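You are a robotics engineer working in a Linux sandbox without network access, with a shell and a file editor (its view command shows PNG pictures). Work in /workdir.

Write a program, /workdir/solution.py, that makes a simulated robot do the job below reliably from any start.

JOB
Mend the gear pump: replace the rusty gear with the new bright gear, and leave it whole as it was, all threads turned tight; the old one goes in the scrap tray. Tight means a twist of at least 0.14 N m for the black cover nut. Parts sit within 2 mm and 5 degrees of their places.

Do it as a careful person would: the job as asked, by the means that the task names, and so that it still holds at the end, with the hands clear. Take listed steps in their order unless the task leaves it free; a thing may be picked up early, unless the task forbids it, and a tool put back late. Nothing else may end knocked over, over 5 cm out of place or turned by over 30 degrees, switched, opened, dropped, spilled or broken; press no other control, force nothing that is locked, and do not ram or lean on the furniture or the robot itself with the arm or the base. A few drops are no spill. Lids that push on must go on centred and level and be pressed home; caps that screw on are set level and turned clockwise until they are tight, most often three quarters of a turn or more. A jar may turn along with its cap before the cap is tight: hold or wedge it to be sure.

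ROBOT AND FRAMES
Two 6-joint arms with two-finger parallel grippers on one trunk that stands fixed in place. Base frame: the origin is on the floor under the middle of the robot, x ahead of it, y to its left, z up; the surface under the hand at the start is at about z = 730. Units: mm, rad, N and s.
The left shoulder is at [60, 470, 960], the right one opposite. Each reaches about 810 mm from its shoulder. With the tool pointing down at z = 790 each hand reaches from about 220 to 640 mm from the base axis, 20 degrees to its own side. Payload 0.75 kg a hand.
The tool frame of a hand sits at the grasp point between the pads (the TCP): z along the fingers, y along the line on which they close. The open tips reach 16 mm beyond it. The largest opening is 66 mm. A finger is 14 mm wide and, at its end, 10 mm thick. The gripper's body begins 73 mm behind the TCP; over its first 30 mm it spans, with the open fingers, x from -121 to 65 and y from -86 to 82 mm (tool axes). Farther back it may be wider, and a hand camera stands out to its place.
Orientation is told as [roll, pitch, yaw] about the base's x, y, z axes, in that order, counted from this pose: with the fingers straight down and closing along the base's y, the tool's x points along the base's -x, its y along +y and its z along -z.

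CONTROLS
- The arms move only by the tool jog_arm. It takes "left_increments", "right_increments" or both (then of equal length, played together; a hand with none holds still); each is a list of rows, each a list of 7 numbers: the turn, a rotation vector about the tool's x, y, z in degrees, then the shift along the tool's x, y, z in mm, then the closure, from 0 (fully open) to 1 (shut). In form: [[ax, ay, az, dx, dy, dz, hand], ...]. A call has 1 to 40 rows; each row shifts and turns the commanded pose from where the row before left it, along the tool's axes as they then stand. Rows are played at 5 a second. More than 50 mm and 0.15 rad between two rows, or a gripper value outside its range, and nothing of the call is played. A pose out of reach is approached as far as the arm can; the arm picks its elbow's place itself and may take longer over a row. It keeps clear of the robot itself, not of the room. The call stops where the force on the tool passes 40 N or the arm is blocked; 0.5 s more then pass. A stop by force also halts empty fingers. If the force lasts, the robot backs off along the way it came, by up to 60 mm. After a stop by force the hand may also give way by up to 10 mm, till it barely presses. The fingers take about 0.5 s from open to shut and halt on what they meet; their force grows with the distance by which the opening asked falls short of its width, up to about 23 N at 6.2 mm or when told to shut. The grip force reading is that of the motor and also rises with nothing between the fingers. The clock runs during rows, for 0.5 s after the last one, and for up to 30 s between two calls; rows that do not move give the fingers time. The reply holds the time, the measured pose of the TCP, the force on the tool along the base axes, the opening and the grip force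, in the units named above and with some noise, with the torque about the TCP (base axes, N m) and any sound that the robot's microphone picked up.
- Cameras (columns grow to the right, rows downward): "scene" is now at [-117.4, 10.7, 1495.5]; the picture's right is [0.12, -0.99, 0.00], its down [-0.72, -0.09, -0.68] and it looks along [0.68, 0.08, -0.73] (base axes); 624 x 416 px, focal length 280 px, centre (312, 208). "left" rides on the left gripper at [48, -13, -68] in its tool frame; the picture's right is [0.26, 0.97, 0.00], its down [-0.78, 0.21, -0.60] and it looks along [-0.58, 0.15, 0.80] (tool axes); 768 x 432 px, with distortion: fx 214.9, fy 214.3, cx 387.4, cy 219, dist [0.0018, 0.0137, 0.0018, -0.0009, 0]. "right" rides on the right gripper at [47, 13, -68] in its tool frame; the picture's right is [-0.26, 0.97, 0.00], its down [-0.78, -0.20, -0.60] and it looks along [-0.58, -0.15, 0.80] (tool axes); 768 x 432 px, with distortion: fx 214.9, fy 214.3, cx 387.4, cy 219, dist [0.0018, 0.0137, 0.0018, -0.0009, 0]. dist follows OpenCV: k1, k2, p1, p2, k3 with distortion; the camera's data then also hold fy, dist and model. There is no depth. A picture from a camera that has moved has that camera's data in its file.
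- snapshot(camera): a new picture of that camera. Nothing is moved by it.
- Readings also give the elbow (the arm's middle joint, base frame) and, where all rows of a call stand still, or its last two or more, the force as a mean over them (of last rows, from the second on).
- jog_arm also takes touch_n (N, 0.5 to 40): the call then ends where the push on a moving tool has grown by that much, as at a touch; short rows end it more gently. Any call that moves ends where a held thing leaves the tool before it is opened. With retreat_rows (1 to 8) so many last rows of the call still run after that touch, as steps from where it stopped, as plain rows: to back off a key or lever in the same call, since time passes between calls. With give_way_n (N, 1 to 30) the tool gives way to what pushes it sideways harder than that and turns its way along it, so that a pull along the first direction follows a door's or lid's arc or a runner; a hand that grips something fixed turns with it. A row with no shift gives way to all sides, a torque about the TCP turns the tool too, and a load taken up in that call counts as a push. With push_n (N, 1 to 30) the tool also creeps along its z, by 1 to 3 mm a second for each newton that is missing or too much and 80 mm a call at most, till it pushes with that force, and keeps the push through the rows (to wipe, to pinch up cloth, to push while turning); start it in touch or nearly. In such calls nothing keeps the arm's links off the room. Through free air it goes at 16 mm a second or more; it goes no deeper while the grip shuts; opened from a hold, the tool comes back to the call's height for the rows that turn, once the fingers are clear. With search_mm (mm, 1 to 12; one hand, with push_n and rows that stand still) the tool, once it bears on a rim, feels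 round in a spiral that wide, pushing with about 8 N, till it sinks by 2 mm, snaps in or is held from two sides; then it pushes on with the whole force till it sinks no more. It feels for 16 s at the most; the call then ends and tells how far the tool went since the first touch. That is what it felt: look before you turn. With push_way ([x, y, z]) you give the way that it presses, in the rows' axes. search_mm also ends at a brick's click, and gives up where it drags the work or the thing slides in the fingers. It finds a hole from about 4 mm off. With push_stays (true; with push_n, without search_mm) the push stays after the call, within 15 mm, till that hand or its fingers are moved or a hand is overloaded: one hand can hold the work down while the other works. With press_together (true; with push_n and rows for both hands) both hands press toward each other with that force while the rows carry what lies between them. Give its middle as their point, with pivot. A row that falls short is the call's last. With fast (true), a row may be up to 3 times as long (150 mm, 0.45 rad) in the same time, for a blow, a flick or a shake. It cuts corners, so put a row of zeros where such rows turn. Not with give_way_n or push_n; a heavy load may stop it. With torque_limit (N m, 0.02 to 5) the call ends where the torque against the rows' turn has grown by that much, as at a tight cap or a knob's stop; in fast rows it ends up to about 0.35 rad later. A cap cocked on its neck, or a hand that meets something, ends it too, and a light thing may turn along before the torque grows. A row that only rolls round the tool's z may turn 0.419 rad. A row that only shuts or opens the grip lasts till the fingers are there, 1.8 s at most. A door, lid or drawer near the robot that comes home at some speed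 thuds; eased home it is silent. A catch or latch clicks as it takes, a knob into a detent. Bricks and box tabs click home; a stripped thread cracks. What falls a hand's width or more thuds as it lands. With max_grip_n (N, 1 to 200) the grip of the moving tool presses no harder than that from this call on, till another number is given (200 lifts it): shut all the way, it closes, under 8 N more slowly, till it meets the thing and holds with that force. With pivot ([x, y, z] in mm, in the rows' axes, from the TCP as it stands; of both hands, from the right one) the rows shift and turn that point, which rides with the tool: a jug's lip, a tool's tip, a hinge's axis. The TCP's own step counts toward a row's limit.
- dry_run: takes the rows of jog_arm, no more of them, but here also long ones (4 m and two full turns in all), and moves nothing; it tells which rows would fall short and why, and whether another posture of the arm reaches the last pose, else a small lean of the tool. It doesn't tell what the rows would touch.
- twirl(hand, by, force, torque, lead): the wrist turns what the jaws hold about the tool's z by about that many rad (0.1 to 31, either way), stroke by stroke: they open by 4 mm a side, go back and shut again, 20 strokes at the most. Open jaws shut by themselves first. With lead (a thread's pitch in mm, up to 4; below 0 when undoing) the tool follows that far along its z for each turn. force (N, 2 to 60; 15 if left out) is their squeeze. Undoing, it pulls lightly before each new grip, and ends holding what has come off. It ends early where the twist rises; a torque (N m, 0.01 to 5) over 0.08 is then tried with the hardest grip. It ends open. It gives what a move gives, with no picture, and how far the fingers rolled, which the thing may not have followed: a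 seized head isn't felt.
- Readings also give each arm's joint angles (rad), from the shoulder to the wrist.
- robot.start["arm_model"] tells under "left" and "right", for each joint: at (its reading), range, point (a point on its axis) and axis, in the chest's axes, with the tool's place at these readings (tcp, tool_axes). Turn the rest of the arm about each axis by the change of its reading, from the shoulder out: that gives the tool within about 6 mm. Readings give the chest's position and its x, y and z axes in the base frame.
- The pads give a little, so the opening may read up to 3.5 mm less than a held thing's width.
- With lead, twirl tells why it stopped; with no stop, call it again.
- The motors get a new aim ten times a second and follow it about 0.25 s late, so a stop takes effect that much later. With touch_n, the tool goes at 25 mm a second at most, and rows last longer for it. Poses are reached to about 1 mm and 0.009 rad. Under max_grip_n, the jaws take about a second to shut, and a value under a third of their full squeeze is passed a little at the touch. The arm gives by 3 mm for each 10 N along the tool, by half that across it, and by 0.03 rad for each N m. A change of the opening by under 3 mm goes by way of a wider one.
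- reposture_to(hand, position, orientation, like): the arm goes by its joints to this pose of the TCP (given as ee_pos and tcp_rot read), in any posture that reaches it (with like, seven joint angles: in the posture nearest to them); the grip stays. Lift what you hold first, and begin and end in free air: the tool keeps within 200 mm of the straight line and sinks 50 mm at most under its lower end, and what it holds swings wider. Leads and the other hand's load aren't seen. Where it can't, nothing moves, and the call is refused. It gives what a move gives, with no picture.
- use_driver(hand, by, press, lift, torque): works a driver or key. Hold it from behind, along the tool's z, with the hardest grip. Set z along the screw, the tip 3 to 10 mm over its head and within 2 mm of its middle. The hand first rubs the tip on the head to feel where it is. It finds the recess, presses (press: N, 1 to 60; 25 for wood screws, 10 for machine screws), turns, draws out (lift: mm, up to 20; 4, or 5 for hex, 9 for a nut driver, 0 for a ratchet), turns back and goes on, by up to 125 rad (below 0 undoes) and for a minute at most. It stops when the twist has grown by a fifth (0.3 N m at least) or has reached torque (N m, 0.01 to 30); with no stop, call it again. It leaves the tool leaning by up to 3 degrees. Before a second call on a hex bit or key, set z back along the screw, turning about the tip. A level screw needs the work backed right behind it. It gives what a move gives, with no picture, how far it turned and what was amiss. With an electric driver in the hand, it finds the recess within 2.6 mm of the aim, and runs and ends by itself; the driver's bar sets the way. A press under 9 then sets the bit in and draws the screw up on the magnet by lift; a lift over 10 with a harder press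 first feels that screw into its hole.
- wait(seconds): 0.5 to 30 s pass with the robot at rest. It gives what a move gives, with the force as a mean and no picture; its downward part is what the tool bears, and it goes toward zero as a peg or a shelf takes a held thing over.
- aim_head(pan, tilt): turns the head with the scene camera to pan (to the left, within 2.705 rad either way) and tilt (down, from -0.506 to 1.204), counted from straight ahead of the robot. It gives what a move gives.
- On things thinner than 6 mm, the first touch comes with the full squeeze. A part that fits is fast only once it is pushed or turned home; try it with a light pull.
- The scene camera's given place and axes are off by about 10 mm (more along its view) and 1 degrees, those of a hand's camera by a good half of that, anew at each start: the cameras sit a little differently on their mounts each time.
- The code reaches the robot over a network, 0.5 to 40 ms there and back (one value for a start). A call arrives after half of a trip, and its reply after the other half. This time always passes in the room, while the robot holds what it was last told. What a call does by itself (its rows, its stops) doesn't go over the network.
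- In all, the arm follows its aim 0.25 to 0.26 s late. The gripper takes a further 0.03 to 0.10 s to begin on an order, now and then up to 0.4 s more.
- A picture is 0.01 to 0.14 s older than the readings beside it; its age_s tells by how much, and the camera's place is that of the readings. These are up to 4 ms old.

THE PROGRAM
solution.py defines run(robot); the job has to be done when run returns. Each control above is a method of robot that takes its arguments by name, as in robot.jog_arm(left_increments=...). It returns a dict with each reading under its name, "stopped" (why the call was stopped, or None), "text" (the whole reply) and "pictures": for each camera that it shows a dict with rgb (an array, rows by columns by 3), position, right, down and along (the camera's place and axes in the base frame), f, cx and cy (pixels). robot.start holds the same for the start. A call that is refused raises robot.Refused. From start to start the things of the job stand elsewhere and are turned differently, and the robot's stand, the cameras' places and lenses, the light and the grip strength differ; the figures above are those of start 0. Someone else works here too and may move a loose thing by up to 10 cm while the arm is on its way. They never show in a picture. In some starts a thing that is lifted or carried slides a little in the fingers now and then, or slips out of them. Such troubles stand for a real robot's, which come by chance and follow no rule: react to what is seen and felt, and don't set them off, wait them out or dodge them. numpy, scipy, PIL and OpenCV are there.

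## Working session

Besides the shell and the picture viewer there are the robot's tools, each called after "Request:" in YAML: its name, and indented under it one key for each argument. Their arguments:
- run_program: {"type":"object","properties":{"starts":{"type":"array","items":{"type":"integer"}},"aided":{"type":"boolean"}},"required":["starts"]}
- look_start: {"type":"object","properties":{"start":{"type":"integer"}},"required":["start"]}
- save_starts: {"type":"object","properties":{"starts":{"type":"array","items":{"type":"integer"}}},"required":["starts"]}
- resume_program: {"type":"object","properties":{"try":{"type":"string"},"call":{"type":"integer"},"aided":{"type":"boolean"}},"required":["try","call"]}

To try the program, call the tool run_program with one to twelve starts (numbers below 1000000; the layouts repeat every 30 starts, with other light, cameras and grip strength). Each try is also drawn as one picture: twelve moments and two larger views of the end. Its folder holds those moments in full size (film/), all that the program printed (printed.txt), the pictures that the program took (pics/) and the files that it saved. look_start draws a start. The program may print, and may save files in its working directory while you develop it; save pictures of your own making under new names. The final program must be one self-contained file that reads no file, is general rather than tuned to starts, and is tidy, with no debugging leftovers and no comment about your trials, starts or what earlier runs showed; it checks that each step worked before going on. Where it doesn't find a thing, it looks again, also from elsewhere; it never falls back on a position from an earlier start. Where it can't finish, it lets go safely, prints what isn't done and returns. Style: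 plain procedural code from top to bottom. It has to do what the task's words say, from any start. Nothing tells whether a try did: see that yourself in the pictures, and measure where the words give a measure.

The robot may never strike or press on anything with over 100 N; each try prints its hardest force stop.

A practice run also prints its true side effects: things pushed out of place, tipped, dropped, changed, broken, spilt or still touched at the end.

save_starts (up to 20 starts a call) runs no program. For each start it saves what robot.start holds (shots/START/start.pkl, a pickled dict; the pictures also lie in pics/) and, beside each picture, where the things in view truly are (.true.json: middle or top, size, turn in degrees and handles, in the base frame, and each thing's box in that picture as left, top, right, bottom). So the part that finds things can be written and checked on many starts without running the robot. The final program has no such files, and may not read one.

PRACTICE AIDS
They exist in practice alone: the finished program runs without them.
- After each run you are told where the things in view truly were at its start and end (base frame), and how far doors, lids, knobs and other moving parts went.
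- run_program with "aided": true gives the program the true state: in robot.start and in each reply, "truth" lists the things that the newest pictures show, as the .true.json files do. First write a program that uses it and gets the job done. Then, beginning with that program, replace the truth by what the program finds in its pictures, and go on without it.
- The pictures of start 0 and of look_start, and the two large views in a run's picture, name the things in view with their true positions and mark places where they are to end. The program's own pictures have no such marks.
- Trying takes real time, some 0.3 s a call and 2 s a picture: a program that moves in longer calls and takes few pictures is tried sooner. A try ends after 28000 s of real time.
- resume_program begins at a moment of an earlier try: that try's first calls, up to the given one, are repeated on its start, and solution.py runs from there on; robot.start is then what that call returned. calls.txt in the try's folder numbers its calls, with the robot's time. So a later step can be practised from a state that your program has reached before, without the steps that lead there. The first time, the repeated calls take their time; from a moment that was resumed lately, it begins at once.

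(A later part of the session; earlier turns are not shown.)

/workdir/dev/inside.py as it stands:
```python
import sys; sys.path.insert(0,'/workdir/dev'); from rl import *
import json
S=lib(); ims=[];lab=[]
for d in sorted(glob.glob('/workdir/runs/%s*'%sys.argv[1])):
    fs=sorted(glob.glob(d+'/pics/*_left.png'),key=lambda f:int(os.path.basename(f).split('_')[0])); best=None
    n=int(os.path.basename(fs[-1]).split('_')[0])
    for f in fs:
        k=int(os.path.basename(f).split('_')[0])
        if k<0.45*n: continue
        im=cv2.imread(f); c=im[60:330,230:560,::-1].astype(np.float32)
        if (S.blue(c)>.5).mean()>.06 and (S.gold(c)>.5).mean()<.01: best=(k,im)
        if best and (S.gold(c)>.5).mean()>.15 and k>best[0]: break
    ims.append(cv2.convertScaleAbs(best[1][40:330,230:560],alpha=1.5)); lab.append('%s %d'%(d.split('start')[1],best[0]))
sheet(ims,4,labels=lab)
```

View /tmp/a.png

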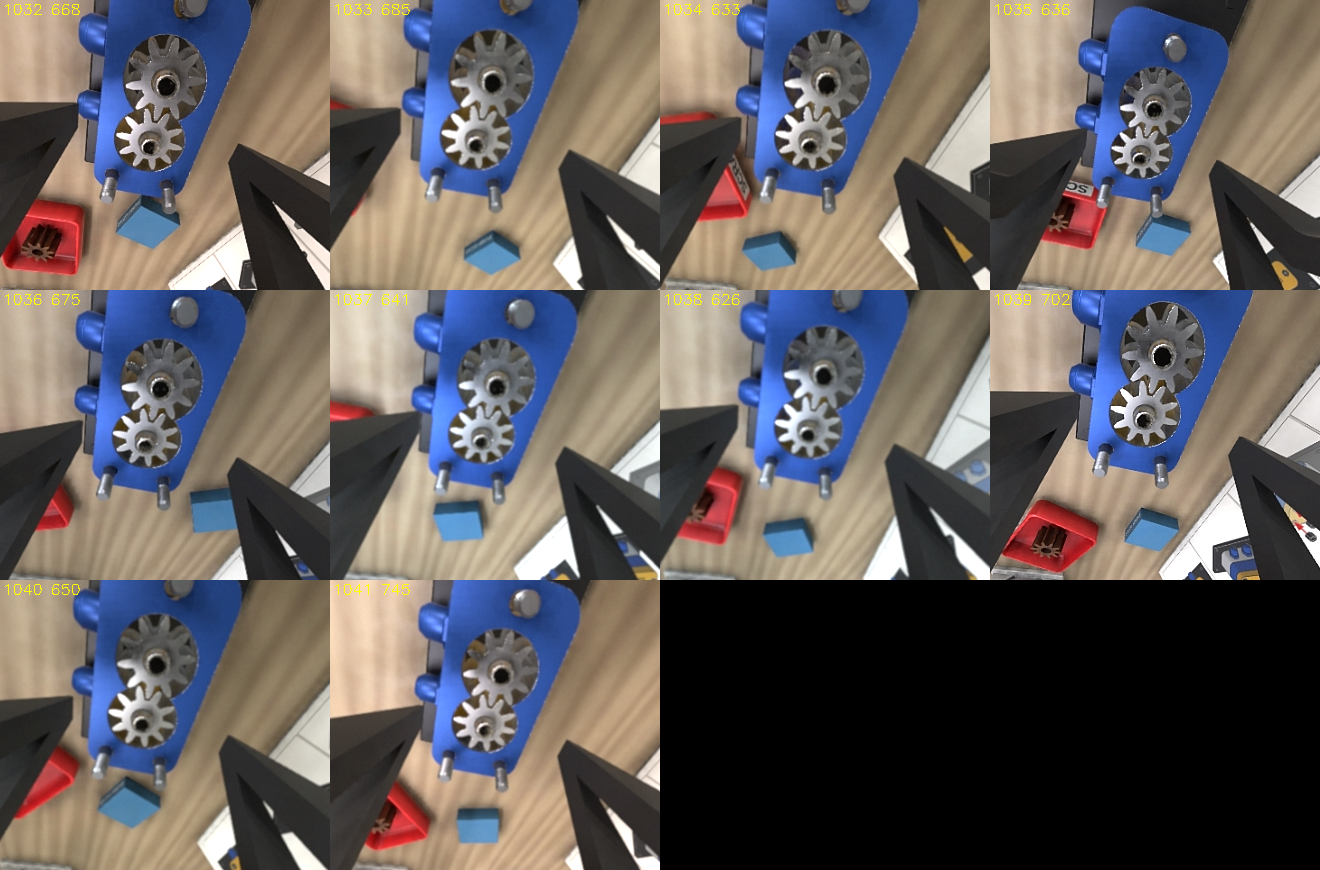

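Request:
run_program:
  starts: [1042,1043,1044,1045,1046,1047,1048,1049,1050,1051]

```text
start 1042: the program ran to its end; ended at 1437 s after 925 calls; force stops 0; side effects: none; picture: runs/049_start1042/film.png
truly, at the start (base frame, mm): bright gear middle [444.0, -166.0, 764.0], turned -76.0 degrees; blue gear housing middle [425.0, 71.0, 792.0], turned -90.0 degrees; gold pump cover middle [425.0, 71.0, 814.0], turned -90.0 degrees; black cover nut middle [425.0, 116.0, 827.0], turned -90.0 degrees; black cover nut middle [407.0, 27.0, 827.0], turned -90.0 degrees; black cover nut middle [442.0, 27.0, 827.0], turned -90.0 degrees; scrap tray top [282.0, -35.0, 734.0], turned -67.0 degrees; yellow nut driver middle [495.0, 230.0, 804.0], turned -90.0 degrees; scrap tray middle [282.0, -35.0, 744.0], turned -67.0 degrees; gear carton middle [444.0, -166.0, 740.0], turned -76.0 degrees; forged piston middle [315.0, -341.0, 791.0], turned -90.0 degrees; black guide plate middle [293.0, 478.0, 764.0], turned -90.0 degrees; gear pump leaflet middle [676.0, 16.0, 863.0], turned -78.0 degrees; rocker stud middle [285.0, 538.0, 761.0], turned 90.0 degrees
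truly, at the end (base frame, mm): blue gear housing middle [425.0, 70.0, 792.0], turned -90.0 degrees; gold pump cover middle [425.0, 71.0, 814.0], turned -90.0 degrees; black cover nut middle [425.0, 116.0, 827.0], turned 132.0 degrees; black cover nut middle [407.0, 27.0, 827.0], turned 130.0 degrees; black cover nut middle [442.0, 27.0, 827.0], turned 130.0 degrees; rusty gear middle [284.0, -35.0, 748.0], turned 5.0 degrees; scrap tray top [282.0, -35.0, 734.0], turned -67.0 degrees; forged piston middle [315.0, -341.0, 791.0], turned -90.0 degrees; black guide plate middle [293.0, 478.0, 764.0], turned -90.0 degrees; red pin button middle [315.0, -447.0, 747.0], turned 90.0 degrees; steel wrist pin middle [315.0, -495.0, 769.0], turned 90.0 degrees; rocker stud middle [285.0, 538.0, 761.0], turned 90.0 degrees; rocker stud middle [285.0, 574.0, 761.0], turned 90.0 degrees; yellow nut driver middle [495.0, 230.0, 804.0], turned -90.0 degrees; silver spring retainer middle [285.0, 615.0, 758.0], turned 90.0 degrees; gear carton middle [444.0, -166.0, 740.0], turned -76.0 degrees
The first nut stands 0.26 N m, as read at the wrist.
The second nut stands 0.27 N m, as read at the wrist.
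The third nut stands 0.26 N m, as read at the wrist.
The pump is mended.

start 1043: the program ran to its end; ended at 1526 s after 983 calls; force stops 0; side effects: none; picture: runs/049_start1043/film.png
truly, at the start (base frame, mm): bright gear middle [426.0, -109.0, 764.0], turned -97.0 degrees; blue gear housing middle [425.0, 70.0, 792.0], turned -90.0 degrees; gold pump cover middle [425.0, 70.0, 814.0], turned -90.0 degrees; black cover nut middle [425.0, 116.0, 827.0], turned -90.0 degrees; black cover nut middle [407.0, 27.0, 827.0], turned -90.0 degrees; black cover nut middle [442.0, 27.0, 827.0], turned -90.0 degrees; scrap tray top [317.0, -141.0, 734.0], turned -66.0 degrees; yellow nut driver middle [495.0, 230.0, 804.0], turned -90.0 degrees; scrap tray middle [317.0, -141.0, 744.0], turned -66.0 degrees; gear carton middle [426.0, -109.0, 740.0], turned -97.0 degrees; forged piston middle [315.0, -341.0, 791.0], turned -90.0 degrees; black guide plate middle [293.0, 478.0, 764.0], turned -90.0 degrees; gear pump leaflet middle [710.0, 86.0, 863.0], turned -87.0 degrees; rocker stud middle [285.0, 538.0, 761.0], turned 90.0 degrees; rocker stud middle [285.0, 574.0, 761.0], turned 90.0 degrees; red pin button middle [315.0, -447.0, 747.0], turned 90.0 degrees
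truly, at the end (base frame, mm): blue gear housing middle [425.0, 70.0, 792.0], turned -90.0 degrees; gold pump cover middle [425.0, 70.0, 814.0], turned -90.0 degrees; black cover nut middle [425.0, 116.0, 827.0], turned 132.0 degrees; black cover nut middle [407.0, 27.0, 827.0], turned 125.0 degrees; black cover nut middle [443.0, 27.0, 827.0], turned 113.0 degrees; rusty gear middle [320.0, -138.0, 748.0], turned 17.0 degrees; scrap tray top [318.0, -139.0, 734.0], turned -66.0 degrees; forged piston middle [315.0, -341.0, 791.0], turned -90.0 degrees; black guide plate middle [293.0, 478.0, 764.0], turned -90.0 degrees; red pin button middle [315.0, -447.0, 747.0], turned 90.0 degrees; steel wrist pin middle [315.0, -495.0, 769.0], turned 90.0 degrees; rocker stud middle [285.0, 538.0, 761.0], turned 90.0 degrees; rocker stud middle [285.0, 574.0, 761.0], turned 90.0 degrees; scrap tray middle [318.0, -139.0, 744.0], turned -66.0 degrees; silver spring retainer middle [285.0, 615.0, 758.0], turned 90.0 degrees; yellow nut driver middle [495.0, 230.0, 804.0], turned -90.0 degrees
The first nut stands 0.28 N m, as read at the wrist.
The second nut stands 0.29 N m, as read at the wrist.
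The third nut stands 0.27 N m, as read at the wrist.
The pump is mended.

start 1044: the program ran to its end; ended at 1427 s after 903 calls; force stops 0; side effects: none; picture: runs/049_start1044/film.png
truly, at the start (base frame, mm): bright gear middle [431.0, -120.0, 764.0], turned -114.0 degrees; blue gear housing middle [425.0, 71.0, 792.0], turned -90.0 degrees; gold pump cover middle [425.0, 71.0, 814.0], turned -90.0 degrees; black cover nut middle [425.0, 116.0, 827.0], turned -90.0 degrees; black cover nut middle [407.0, 27.0, 827.0], turned -90.0 degrees; scrap tray top [310.0, -114.0, 734.0], turned -76.0 degrees; scrap tray middle [310.0, -114.0, 744.0], turned -76.0 degrees; gear carton middle [431.0, -120.0, 740.0], turned -114.0 degrees; yellow nut driver middle [495.0, 230.0, 804.0], turned -90.0 degrees; forged piston middle [315.0, -341.0, 791.0], turned -90.0 degrees; gear pump leaflet middle [644.0, 29.0, 863.0], turned -95.0 degrees; black guide plate middle [293.0, 478.0, 764.0], turned -90.0 degrees
truly, at the end (base frame, mm): blue gear housing middle [426.0, 70.0, 792.0], turned -90.0 degrees; gold pump cover middle [425.0, 70.0, 814.0], turned -90.0 degrees; black cover nut middle [425.0, 116.0, 827.0], turned 137.0 degrees; black cover nut middle [407.0, 27.0, 827.0], turned 133.0 degrees; black cover nut middle [442.0, 27.0, 827.0], turned 134.0 degrees; rusty gear middle [312.0, -115.0, 748.0], turned 6.0 degrees; scrap tray top [310.0, -115.0, 734.0], turned -76.0 degrees; forged piston middle [315.0, -341.0, 791.0], turned -90.0 degrees; black guide plate middle [293.0, 478.0, 764.0], turned -90.0 degrees; red pin button middle [315.0, -447.0, 747.0], turned 90.0 degrees; steel wrist pin middle [315.0, -495.0, 769.0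], turned 90.0 degrees; rocker stud middle [285.0, 538.0, 761.0], turned 90.0 degrees; rocker stud middle [285.0, 574.0, 761.0], turned 90.0 degrees; yellow nut driver middle [495.0, 230.0, 804.0], turned -90.0 degrees; silver spring retainer middle [285.0, 615.0, 758.0], turned 90.0 degrees; scrap tray middle [310.0, -115.0, 744.0], turned -76.0 degrees
The first nut stands 0.27 N m, as read at the wrist.
The second nut stands 0.23 N m, as read at the wrist.
The third nut stands 0.26 N m, as read at the wrist.
The pump is mended.

start 1045: the program ran to its end; ended at 1456 s after 890 calls; force stops 0; side effects: none; picture: runs/049_start1045/film.png
truly, at the start (base frame, mm): bright gear middle [473.0, -19.0, 764.0], turned -96.0 degrees; blue gear housing middle [475.0, 120.0, 792.0], turned -90.0 degrees; gold pump cover middle [475.0, 120.0, 814.0], turned -90.0 degrees; black cover nut middle [475.0, 166.0, 827.0], turned -90.0 degrees; black cover nut middle [457.0, 77.0, 827.0], turned -90.0 degrees; black cover nut middle [492.0, 77.0, 827.0], turned -90.0 degrees; scrap tray top [298.0, 54.0, 734.0], turned -98.0 degrees; yellow nut driver middle [545.0, 280.0, 804.0], turned -90.0 degrees; gear carton middle [473.0, -19.0, 740.0], turned -96.0 degrees; forged piston middle [365.0, -291.0, 791.0], turned -90.0 degrees; scrap tray middle [298.0, 54.0, 744.0], turned -98.0 degrees; black guide plate middle [343.0, 528.0, 764.0], turned -90.0 degrees; rocker stud middle [335.0, 588.0, 761.0], turned 90.0 degrees; rocker stud middle [335.0, 624.0, 761.0], turned 90.0 degrees; red pin button middle [365.0, -397.0, 747.0], turned 90.0 degrees; silver spring retainer middle [335.0, 665.0, 758.0], turned 90.0 degrees
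truly, at the end (base frame, mm): blue gear housing middle [475.0, 120.0, 792.0], turned -90.0 degrees; gold pump cover middle [474.0, 121.0, 814.0], turned -90.0 degrees; black cover nut middle [475.0, 166.0, 827.0], turned 142.0 degrees; black cover nut middle [457.0, 77.0, 827.0], turned 125.0 degrees; black cover nut middle [492.0, 77.0, 827.0], turned 141.0 degrees; rusty gear middle [299.0, 54.0, 748.0], turned -6.0 degrees; scrap tray top [298.0, 53.0, 734.0], turned -98.0 degrees; forged piston middle [365.0, -291.0, 791.0], turned -90.0 degrees; steel wrist pin middle [365.0, -445.0, 769.0], turned 90.0 degrees; red pin button middle [365.0, -397.0, 747.0], turned 90.0 degrees; black guide plate middle [343.0, 528.0, 764.0], turned -90.0 degrees; rocker stud middle [335.0, 588.0, 761.0], turned 90.0 degrees; rocker stud middle [335.0, 624.0, 761.0], turned 90.0 degrees; yellow nut driver middle [545.0, 280.0, 804.0], turned -90.0 degrees; silver spring retainer middle [335.0, 665.0, 758.0], turned 90.0 degrees; scrap tray middle [298.0, 53.0, 744.0], turned -98.0 degrees
The first nut stands 0.28 N m, as read at the wrist.
The second nut stands 0.27 N m, as read at the wrist.
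The third nut stands 0.26 N m, as read at the wrist.
The pump is mended.

start 1046: the program ran to its end; ended at 1490 s after 996 calls; force stops 0; side effects: none; picture: runs/049_start1046/film.png
truly, at the start (base frame, mm): bright gear middle [452.0, -100.0, 764.0], turned -124.0 degrees; blue gear housing middle [425.0, 70.0, 792.0], turned -90.0 degrees; gold pump cover middle [425.0, 70.0, 814.0], turned -90.0 degrees; black cover nut middle [425.0, 116.0, 827.0], turned -90.0 degrees; black cover nut middle [407.0, 27.0, 827.0], turned -90.0 degrees; black cover nut middle [442.0, 27.0, 827.0], turned -90.0 degrees; scrap tray top [309.0, -163.0, 734.0], turned -60.0 degrees; yellow nut driver middle [495.0, 230.0, 804.0], turned -90.0 degrees; scrap tray middle [309.0, -163.0, 744.0], turned -60.0 degrees; gear carton middle [452.0, -100.0, 740.0], turned -124.0 degrees; black guide plate middle [293.0, 478.0, 764.0], turned -90.0 degrees; forged piston middle [315.0, -341.0, 791.0], turned -90.0 degrees; gear pump leaflet middle [657.0, 11.0, 863.0], turned -83.0 degrees; rocker stud middle [285.0, 538.0, 761.0], turned 90.0 degrees
truly, at the end (base frame, mm): blue gear housing middle [424.0, 70.0, 792.0], turned -90.0 degrees; gold pump cover middle [425.0, 71.0, 814.0], turned -90.0 degrees; black cover nut middle [425.0, 116.0, 827.0], turned 135.0 degrees; black cover nut middle [408.0, 27.0, 827.0], turned 112.0 degrees; black cover nut middle [442.0, 27.0, 827.0], turned 130.0 degrees; rusty gear middle [310.0, -162.0, 748.0], turned 86.0 degrees; scrap tray top [309.0, -163.0, 734.0], turned -60.0 degrees; forged piston middle [315.0, -341.0, 791.0], turned -90.0 degrees; black guide plate middle [293.0, 478.0, 764.0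], turned -90.0 degrees; red pin button middle [315.0, -447.0, 747.0], turned 90.0 degrees; steel wrist pin middle [315.0, -495.0, 769.0], turned 90.0 degrees; rocker stud middle [285.0, 538.0, 761.0], turned 90.0 degrees; rocker stud middle [285.0, 574.0, 761.0], turned 90.0 degrees; scrap tray middle [309.0, -163.0, 744.0], turned -60.0 degrees; silver spring retainer middle [285.0, 615.0, 758.0], turned 90.0 degrees; yellow nut driver middle [495.0, 230.0, 804.0], turned -90.0 degrees
The first nut stands 0.27 N m, as read at the wrist.
The second nut stands 0.31 N m, as read at the wrist.
The third nut stands 0.26 N m, as read at the wrist.
The pump is mended.

start 1047: the program ran to its end; ended at 1487 s after 949 calls; force stops 0; side effects: none; picture: runs/049_start1047/film.png
truly, at the start (base frame, mm): bright gear middle [485.0, -79.0, 764.0], turned -87.0 degrees; blue gear housing middle [425.0, 70.0, 792.0], turned -90.0 degrees; gold pump cover middle [425.0, 70.0, 814.0], turned -90.0 degrees; black cover nut middle [425.0, 116.0, 827.0], turned -90.0 degrees; black cover nut middle [407.0, 27.0, 827.0], turned -90.0 degrees; scrap tray top [330.0, -89.0, 734.0], turned -23.0 degrees; scrap tray middle [330.0, -89.0, 744.0], turned -23.0 degrees; gear carton middle [485.0, -79.0, 740.0], turned -87.0 degrees; forged piston middle [315.0, -341.0, 791.0], turned -90.0 degrees; gear pump leaflet middle [631.0, -18.0, 863.0], turned -88.0 degrees; yellow nut driver middle [495.0, 230.0, 804.0], turned -90.0 degrees; red pin button middle [315.0, -447.0, 747.0], turned 90.0 degrees; black guide plate middle [293.0, 478.0, 764.0], turned -90.0 degrees
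truly, at the end (base frame, mm): blue gear housing middle [425.0, 70.0, 792.0], turned -90.0 degrees; gold pump cover middle [425.0, 71.0, 814.0], turned -90.0 degrees; black cover nut middle [425.0, 116.0, 827.0], turned 130.0 degrees; black cover nut middle [407.0, 27.0, 827.0], turned 125.0 degrees; black cover nut middle [442.0, 27.0, 827.0], turned 68.0 degrees; rusty gear middle [329.0, -86.0, 748.0], turned -98.0 degrees; scrap tray top [330.0, -89.0, 734.0], turned -23.0 degrees; forged piston middle [315.0, -341.0, 791.0], turned -90.0 degrees; black guide plate middle [293.0, 478.0, 764.0], turned -90.0 degrees; red pin button middle [315.0, -447.0, 747.0], turned 90.0 degrees; steel wrist pin middle [315.0, -495.0, 769.0], turned 90.0 degrees; rocker stud middle [285.0, 538.0, 761.0], turned 90.0 degrees; rocker stud middle [285.0, 574.0, 761.0], turned 90.0 degrees; silver spring retainer middle [285.0, 615.0, 758.0], turned 90.0 degrees; yellow nut driver middle [495.0, 230.0, 804.0], turned -90.0 degrees; scrap tray middle [330.0, -89.0, 744.0], turned -23.0 degrees
The first nut stands 0.27 N m, as read at the wrist.
The second nut stands 0.26 N m, as read at the wrist.
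The third nut stands 0.27 N m, as read at the wrist.
The pump is mended.

start 1048: the program ran to its end; ended at 1498 s after 974 calls; force stops 0; side effects: none; picture: runs/049_start1048/film.png
truly, at the start (base frame, mm): bright gear middle [454.0, -113.0, 764.0], turned -71.0 degrees; blue gear housing middle [425.0, 70.0, 792.0], turned -90.0 degrees; gold pump cover middle [425.0, 70.0, 814.0], turned -90.0 degrees; black cover nut middle [425.0, 116.0, 827.0], turned -90.0 degrees; black cover nut middle [407.0, 27.0, 827.0], turned -90.0 degrees; black cover nut middle [442.0, 27.0, 827.0], turned -90.0 degrees; scrap tray top [301.0, -125.0, 734.0], turned -90.0 degrees; yellow nut driver middle [495.0, 230.0, 804.0], turned -90.0 degrees; scrap tray middle [301.0, -125.0, 744.0], turned -90.0 degrees; forged piston middle [315.0, -341.0, 791.0], turned -90.0 degrees; black guide plate middle [293.0, 478.0, 764.0], turned -90.0 degrees; gear carton middle [454.0, -113.0, 740.0], turned -71.0 degrees; rocker stud middle [285.0, 538.0, 761.0], turned 90.0 degrees; gear pump leaflet middle [682.0, 72.0, 863.0], turned -80.0 degrees; rocker stud middle [285.0, 574.0, 761.0], turned 90.0 degrees
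truly, at the end (base frame, mm): blue gear housing middle [425.0, 70.0, 792.0], turned -90.0 degrees; gold pump cover middle [425.0, 71.0, 814.0], turned -90.0 degrees; black cover nut middle [425.0, 116.0, 827.0], turned 73.0 degrees; black cover nut middle [407.0, 27.0, 827.0], turned 13.0 degrees; black cover nut middle [442.0, 27.0, 827.0], turned 118.0 degrees; rusty gear middle [299.0, -120.0, 748.0], turned -14.0 degrees; scrap tray top [302.0, -126.0, 734.0], turned -90.0 degrees; forged piston middle [315.0, -341.0, 791.0], turned -90.0 degrees; black guide plate middle [293.0, 478.0, 764.0], turned -90.0 degrees; red pin button middle [315.0, -447.0, 747.0], turned 90.0 degrees; steel wrist pin middle [315.0, -495.0, 769.0], turned 90.0 degrees; rocker stud middle [285.0, 538.0, 761.0], turned 90.0 degrees; rocker stud middle [285.0, 574.0, 761.0], turned 90.0 degrees; scrap tray middle [302.0, -126.0, 744.0], turned -90.0 degrees; silver spring retainer middle [285.0, 615.0, 758.0], turned 90.0 degrees; yellow nut driver middle [495.0, 230.0, 804.0], turned -90.0 degrees
The first nut stands 0.26 N m, as read at the wrist.
The second nut stands 0.28 N m, as read at the wrist.
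The third nut stands 0.26 N m, as read at the wrist.
The pump is mended.

start 1049: the program ran to its end; ended at 1450 s after 949 calls; force stops 0; side effects: none; picture: runs/049_start1049/film.png
truly, at the start (base frame, mm): bright gear middle [434.0, -95.0, 764.0], turned -75.0 degrees; blue gear housing middle [425.0, 120.0, 792.0], turned -90.0 degrees; gold pump cover middle [425.0, 120.0, 814.0], turned -90.0 degrees; black cover nut middle [425.0, 166.0, 827.0], turned -90.0 degrees; black cover nut middle [407.0, 77.0, 827.0], turned -90.0 degrees; black cover nut middle [442.0, 77.0, 827.0], turned -90.0 degrees; scrap tray top [273.0, -38.0, 734.0], turned -90.0 degrees; yellow nut driver middle [495.0, 280.0, 804.0], turned -90.0 degrees; scrap tray middle [273.0, -38.0, 744.0], turned -90.0 degrees; gear carton middle [434.0, -95.0, 740.0], turned -75.0 degrees; forged piston middle [315.0, -291.0, 791.0], turned -90.0 degrees; gear pump leaflet middle [675.0, 59.0, 863.0], turned -74.0 degrees; black guide plate middle [293.0, 528.0, 764.0], turned -90.0 degrees; red pin button middle [315.0, -397.0, 747.0], turned 90.0 degrees; rocker stud middle [285.0, 588.0, 761.0], turned 90.0 degrees
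truly, at the end (base frame, mm): blue gear housing middle [425.0, 120.0, 792.0], turned -90.0 degrees; gold pump cover middle [425.0, 120.0, 814.0], turned -90.0 degrees; black cover nut middle [425.0, 166.0, 827.0], turned 136.0 degrees; black cover nut middle [407.0, 77.0, 827.0], turned 129.0 degrees; black cover nut middle [442.0, 77.0, 827.0], turned 132.0 degrees; rusty gear middle [276.0, -40.0, 748.0], turned 1.0 degrees; scrap tray top [274.0, -40.0, 734.0], turned -90.0 degrees; forged piston middle [315.0, -291.0, 791.0], turned -90.0 degrees; steel wrist pin middle [315.0, -445.0, 769.0], turned 90.0 degrees; red pin button middle [315.0, -397.0, 747.0], turned 90.0 degrees; black guide plate middle [293.0, 528.0, 764.0], turned -90.0 degrees; yellow nut driver middle [495.0, 280.0, 804.0], turned -90.0 degrees; rocker stud middle [285.0, 588.0, 761.0], turned 90.0 degrees; rocker stud middle [285.0, 624.0, 761.0], turned 90.0 degrees; silver spring retainer middle [285.0, 665.0, 758.0], turned 90.0 degrees; gear carton middle [434.0, -95.0, 740.0], turned -75.0 degrees
The first nut stands 0.29 N m, as read at the wrist.
The second nut stands 0.28 N m, as read at the wrist.
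The third nut stands 0.26 N m, as read at the wrist.
The pump is mended.

start 1050: the program ran to its end; ended at 1500 s after 933 calls; force stops 0; side effects: none; picture: runs/049_start1050/film.png
truly, at the start (base frame, mm): bright gear middle [484.0, -128.0, 764.0], turned -99.0 degrees; blue gear housing middle [425.0, 70.0, 792.0], turned -90.0 degrees; gold pump cover middle [425.0, 70.0, 814.0], turned -90.0 degrees; black cover nut middle [425.0, 116.0, 827.0], turned -90.0 degrees; black cover nut middle [407.0, 27.0, 827.0], turned -90.0 degrees; black cover nut middle [442.0, 27.0, 827.0], turned -90.0 degrees; scrap tray top [334.0, -110.0, 734.0], turned 162.0 degrees; yellow nut driver middle [495.0, 230.0, 804.0], turned -90.0 degrees; scrap tray middle [334.0, -110.0, 744.0], turned 162.0 degrees; black guide plate middle [293.0, 478.0, 764.0], turned -90.0 degrees; gear carton middle [484.0, -128.0, 740.0], turned -99.0 degrees; forged piston middle [315.0, -341.0, 791.0], turned -90.0 degrees; gear pump leaflet middle [688.0, 103.0, 863.0], turned -81.0 degrees; rocker stud middle [285.0, 538.0, 761.0], turned 90.0 degrees; rocker stud middle [285.0, 574.0, 761.0], turned 90.0 degrees
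truly, at the end (base frame, mm): blue gear housing middle [425.0, 70.0, 792.0], turned -90.0 degrees; gold pump cover middle [425.0, 71.0, 814.0], turned -90.0 degrees; black cover nut middle [425.0, 116.0, 827.0], turned 130.0 degrees; black cover nut middle [407.0, 27.0, 827.0], turned 127.0 degrees; black cover nut middle [442.0, 27.0, 827.0], turned 128.0 degrees; rusty gear middle [334.0, -111.0, 748.0], turned -64.0 degrees; scrap tray top [334.0, -110.0, 734.0], turned 162.0 degrees; forged piston middle [315.0, -341.0, 791.0], turned -90.0 degrees; black guide plate middle [293.0, 478.0, 764.0], turned -90.0 degrees; red pin button middle [315.0, -447.0, 747.0], turned 90.0 degrees; steel wrist pin middle [315.0, -495.0, 769.0], turned 90.0 degrees; rocker stud middle [285.0, 538.0, 761.0], turned 90.0 degrees; rocker stud middle [285.0, 574.0, 761.0], turned 90.0 degrees; silver spring retainer middle [285.0, 615.0, 758.0], turned 90.0 degrees; yellow nut driver middle [495.0, 230.0, 804.0], turned -90.0 degrees; scrap tray middle [334.0, -110.0, 744.0], turned 162.0 degrees
The cover has slipped out of the left hand.
The first nut stands 0.29 N m, as read at the wrist.
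The second nut stands 0.28 N m, as read at the wrist.
The third nut stands 0.29 N m, as read at the wrist.
The pump is mended.

start 1051: the program ran to its end; ended at 1415 s after 927 calls; force stops 0; side effects: none; picture: runs/049_start1051/film.png
truly, at the start (base frame, mm): bright gear middle [407.0, -144.0, 764.0], turned -78.0 degrees; blue gear housing middle [425.0, 70.0, 792.0], turned -90.0 degrees; gold pump cover middle [425.0, 70.0, 814.0], turned -90.0 degrees; black cover nut middle [425.0, 116.0, 827.0], turned -90.0 degrees; black cover nut middle [407.0, 27.0, 827.0], turned -90.0 degrees; black cover nut middle [442.0, 27.0, 827.0], turned -90.0 degrees; scrap tray top [328.0, 8.0, 734.0], turned 90.0 degrees; yellow nut driver middle [495.0, 230.0, 804.0], turned -90.0 degrees; gear carton middle [407.0, -144.0, 740.0], turned -78.0 degrees; scrap tray middle [328.0, 8.0, 744.0], turned 90.0 degrees; forged piston middle [315.0, -341.0, 791.0], turned -90.0 degrees; black guide plate middle [293.0, 478.0, 764.0], turned -90.0 degrees; rocker stud middle [285.0, 538.0, 761.0], turned 90.0 degrees; rocker stud middle [285.0, 574.0, 761.0], turned 90.0 degrees; gear pump leaflet middle [695.0, 54.0, 863.0], turned -83.0 degrees; red pin button middle [315.0, -447.0, 747.0], turned 90.0 degrees
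truly, at the end (base frame, mm): blue gear housing middle [425.0, 71.0, 792.0], turned -90.0 degrees; gold pump cover middle [425.0, 71.0, 814.0], turned -90.0 degrees; black cover nut middle [425.0, 116.0, 827.0], turned 135.0 degrees; black cover nut middle [407.0, 27.0, 827.0], turned 131.0 degrees; black cover nut middle [442.0, 27.0, 827.0], turned -166.0 degrees; rusty gear middle [328.0, 8.0, 748.0], turned 11.0 degrees; scrap tray top [328.0, 8.0, 734.0], turned 90.0 degrees; forged piston middle [315.0, -341.0, 791.0], turned -90.0 degrees; black guide plate middle [293.0, 478.0, 764.0], turned -90.0 degrees; red pin button middle [315.0, -447.0, 747.0], turned 90.0 degrees; steel wrist pin middle [315.0, -495.0, 769.0], turned 90.0 degrees; rocker stud middle [285.0, 538.0, 761.0], turned 90.0 degrees; rocker stud middle [285.0, 574.0, 761.0], turned 90.0 degrees; yellow nut driver middle [495.0, 230.0, 804.0], turned -90.0 degrees; silver spring retainer middle [285.0, 615.0, 758.0], turned 90.0 degrees; gear carton middle [407.0, -144.0, 740.0], turned -78.0 degrees
The first nut stands 0.28 N m, as read at the wrist.
The second nut stands 0.29 N m, as read at the wrist.
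The third nut stands 0.28 N m, as read at the wrist.
The pump is mended.
```

```bash
cd /workdir; python dev/inside.py 049; cmp solution.py /tmp/final_047.py && echo same; cmp solution.py runs/049_start1051/solution.py && echo same_as_run; grep -h slipped runs/04[789]_start*/printed.txt | sort | uniq -c; grep -l slipped runs/04[789]_start*/printed.txt; grep -h "stands" runs/04[789]_start*/printed.txt | awk '{print $5}' | sort -n | uniq -c; grep -n "open(\|import \|truth" solution.py | head -20
```

```text
same
same_as_run
      2 The cover has slipped out of the left hand.
      4 The housing has slipped out of the left hand.
      2 The old gear has slipped out of the left hand.
runs/047_start1024/printed.txt
runs/047_start1025/printed.txt
runs/047_start1031/printed.txt
runs/048_start1032/printed.txt
runs/048_start1036/printed.txt
runs/048_start1041/printed.txt
runs/049_start1050/printed.txt
      1 0.20
      2 0.21
      1 0.22
      1 0.23
      1 0.24
      2 0.25
     28 0.26
     27 0.27
     14 0.28
      8 0.29
      3 0.30
      2 0.31
2:import cv2
3:import numpy as np
4:from numpy.linalg import inv, norm
5:from scipy.ndimage import gaussian_filter1d
6:from scipy.spatial.transform import Rotation as Rot
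```

View /tmp/a.png

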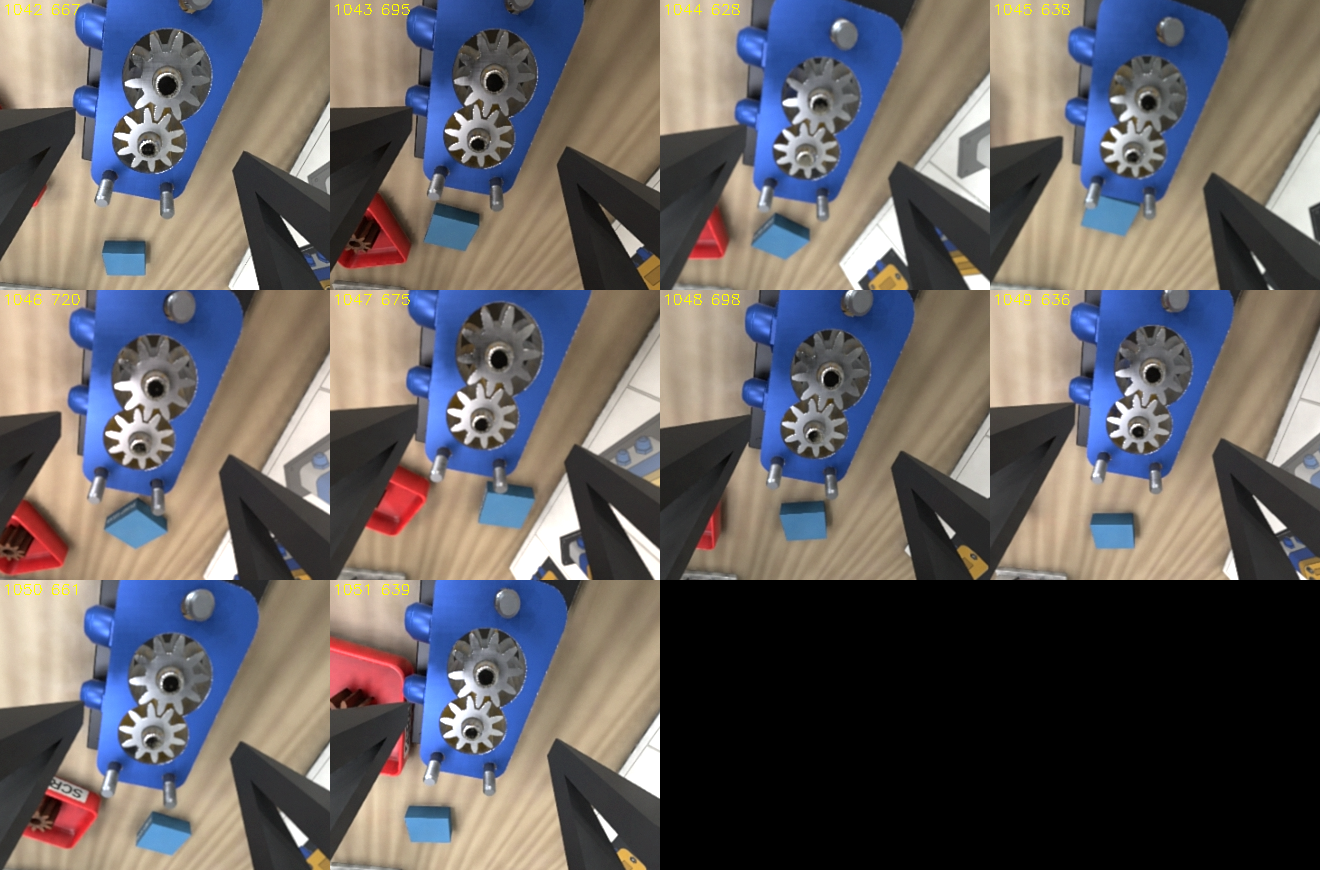

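View /workdir/runs/049_start1048/film.png

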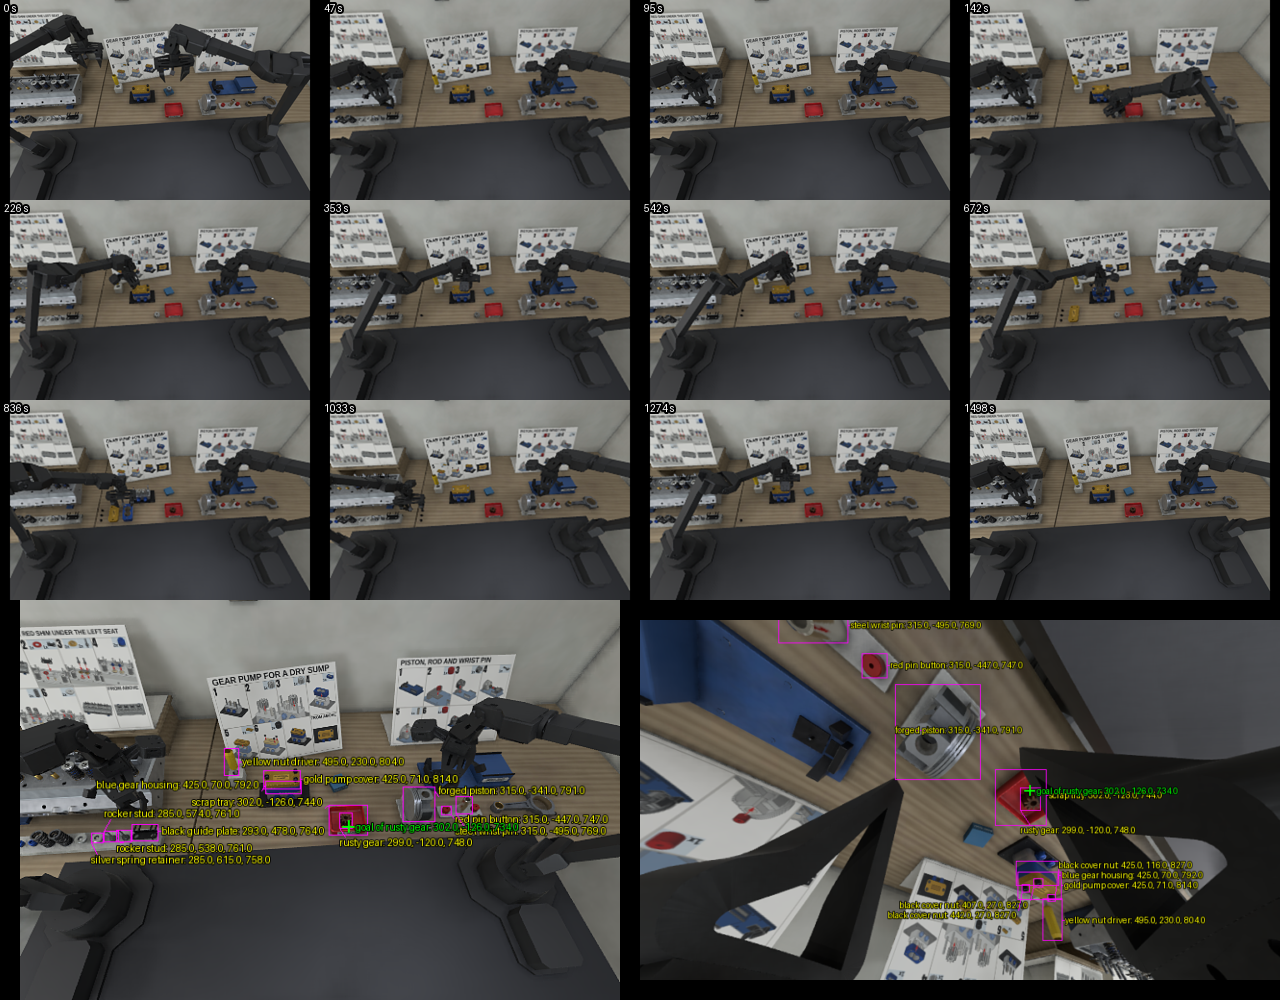

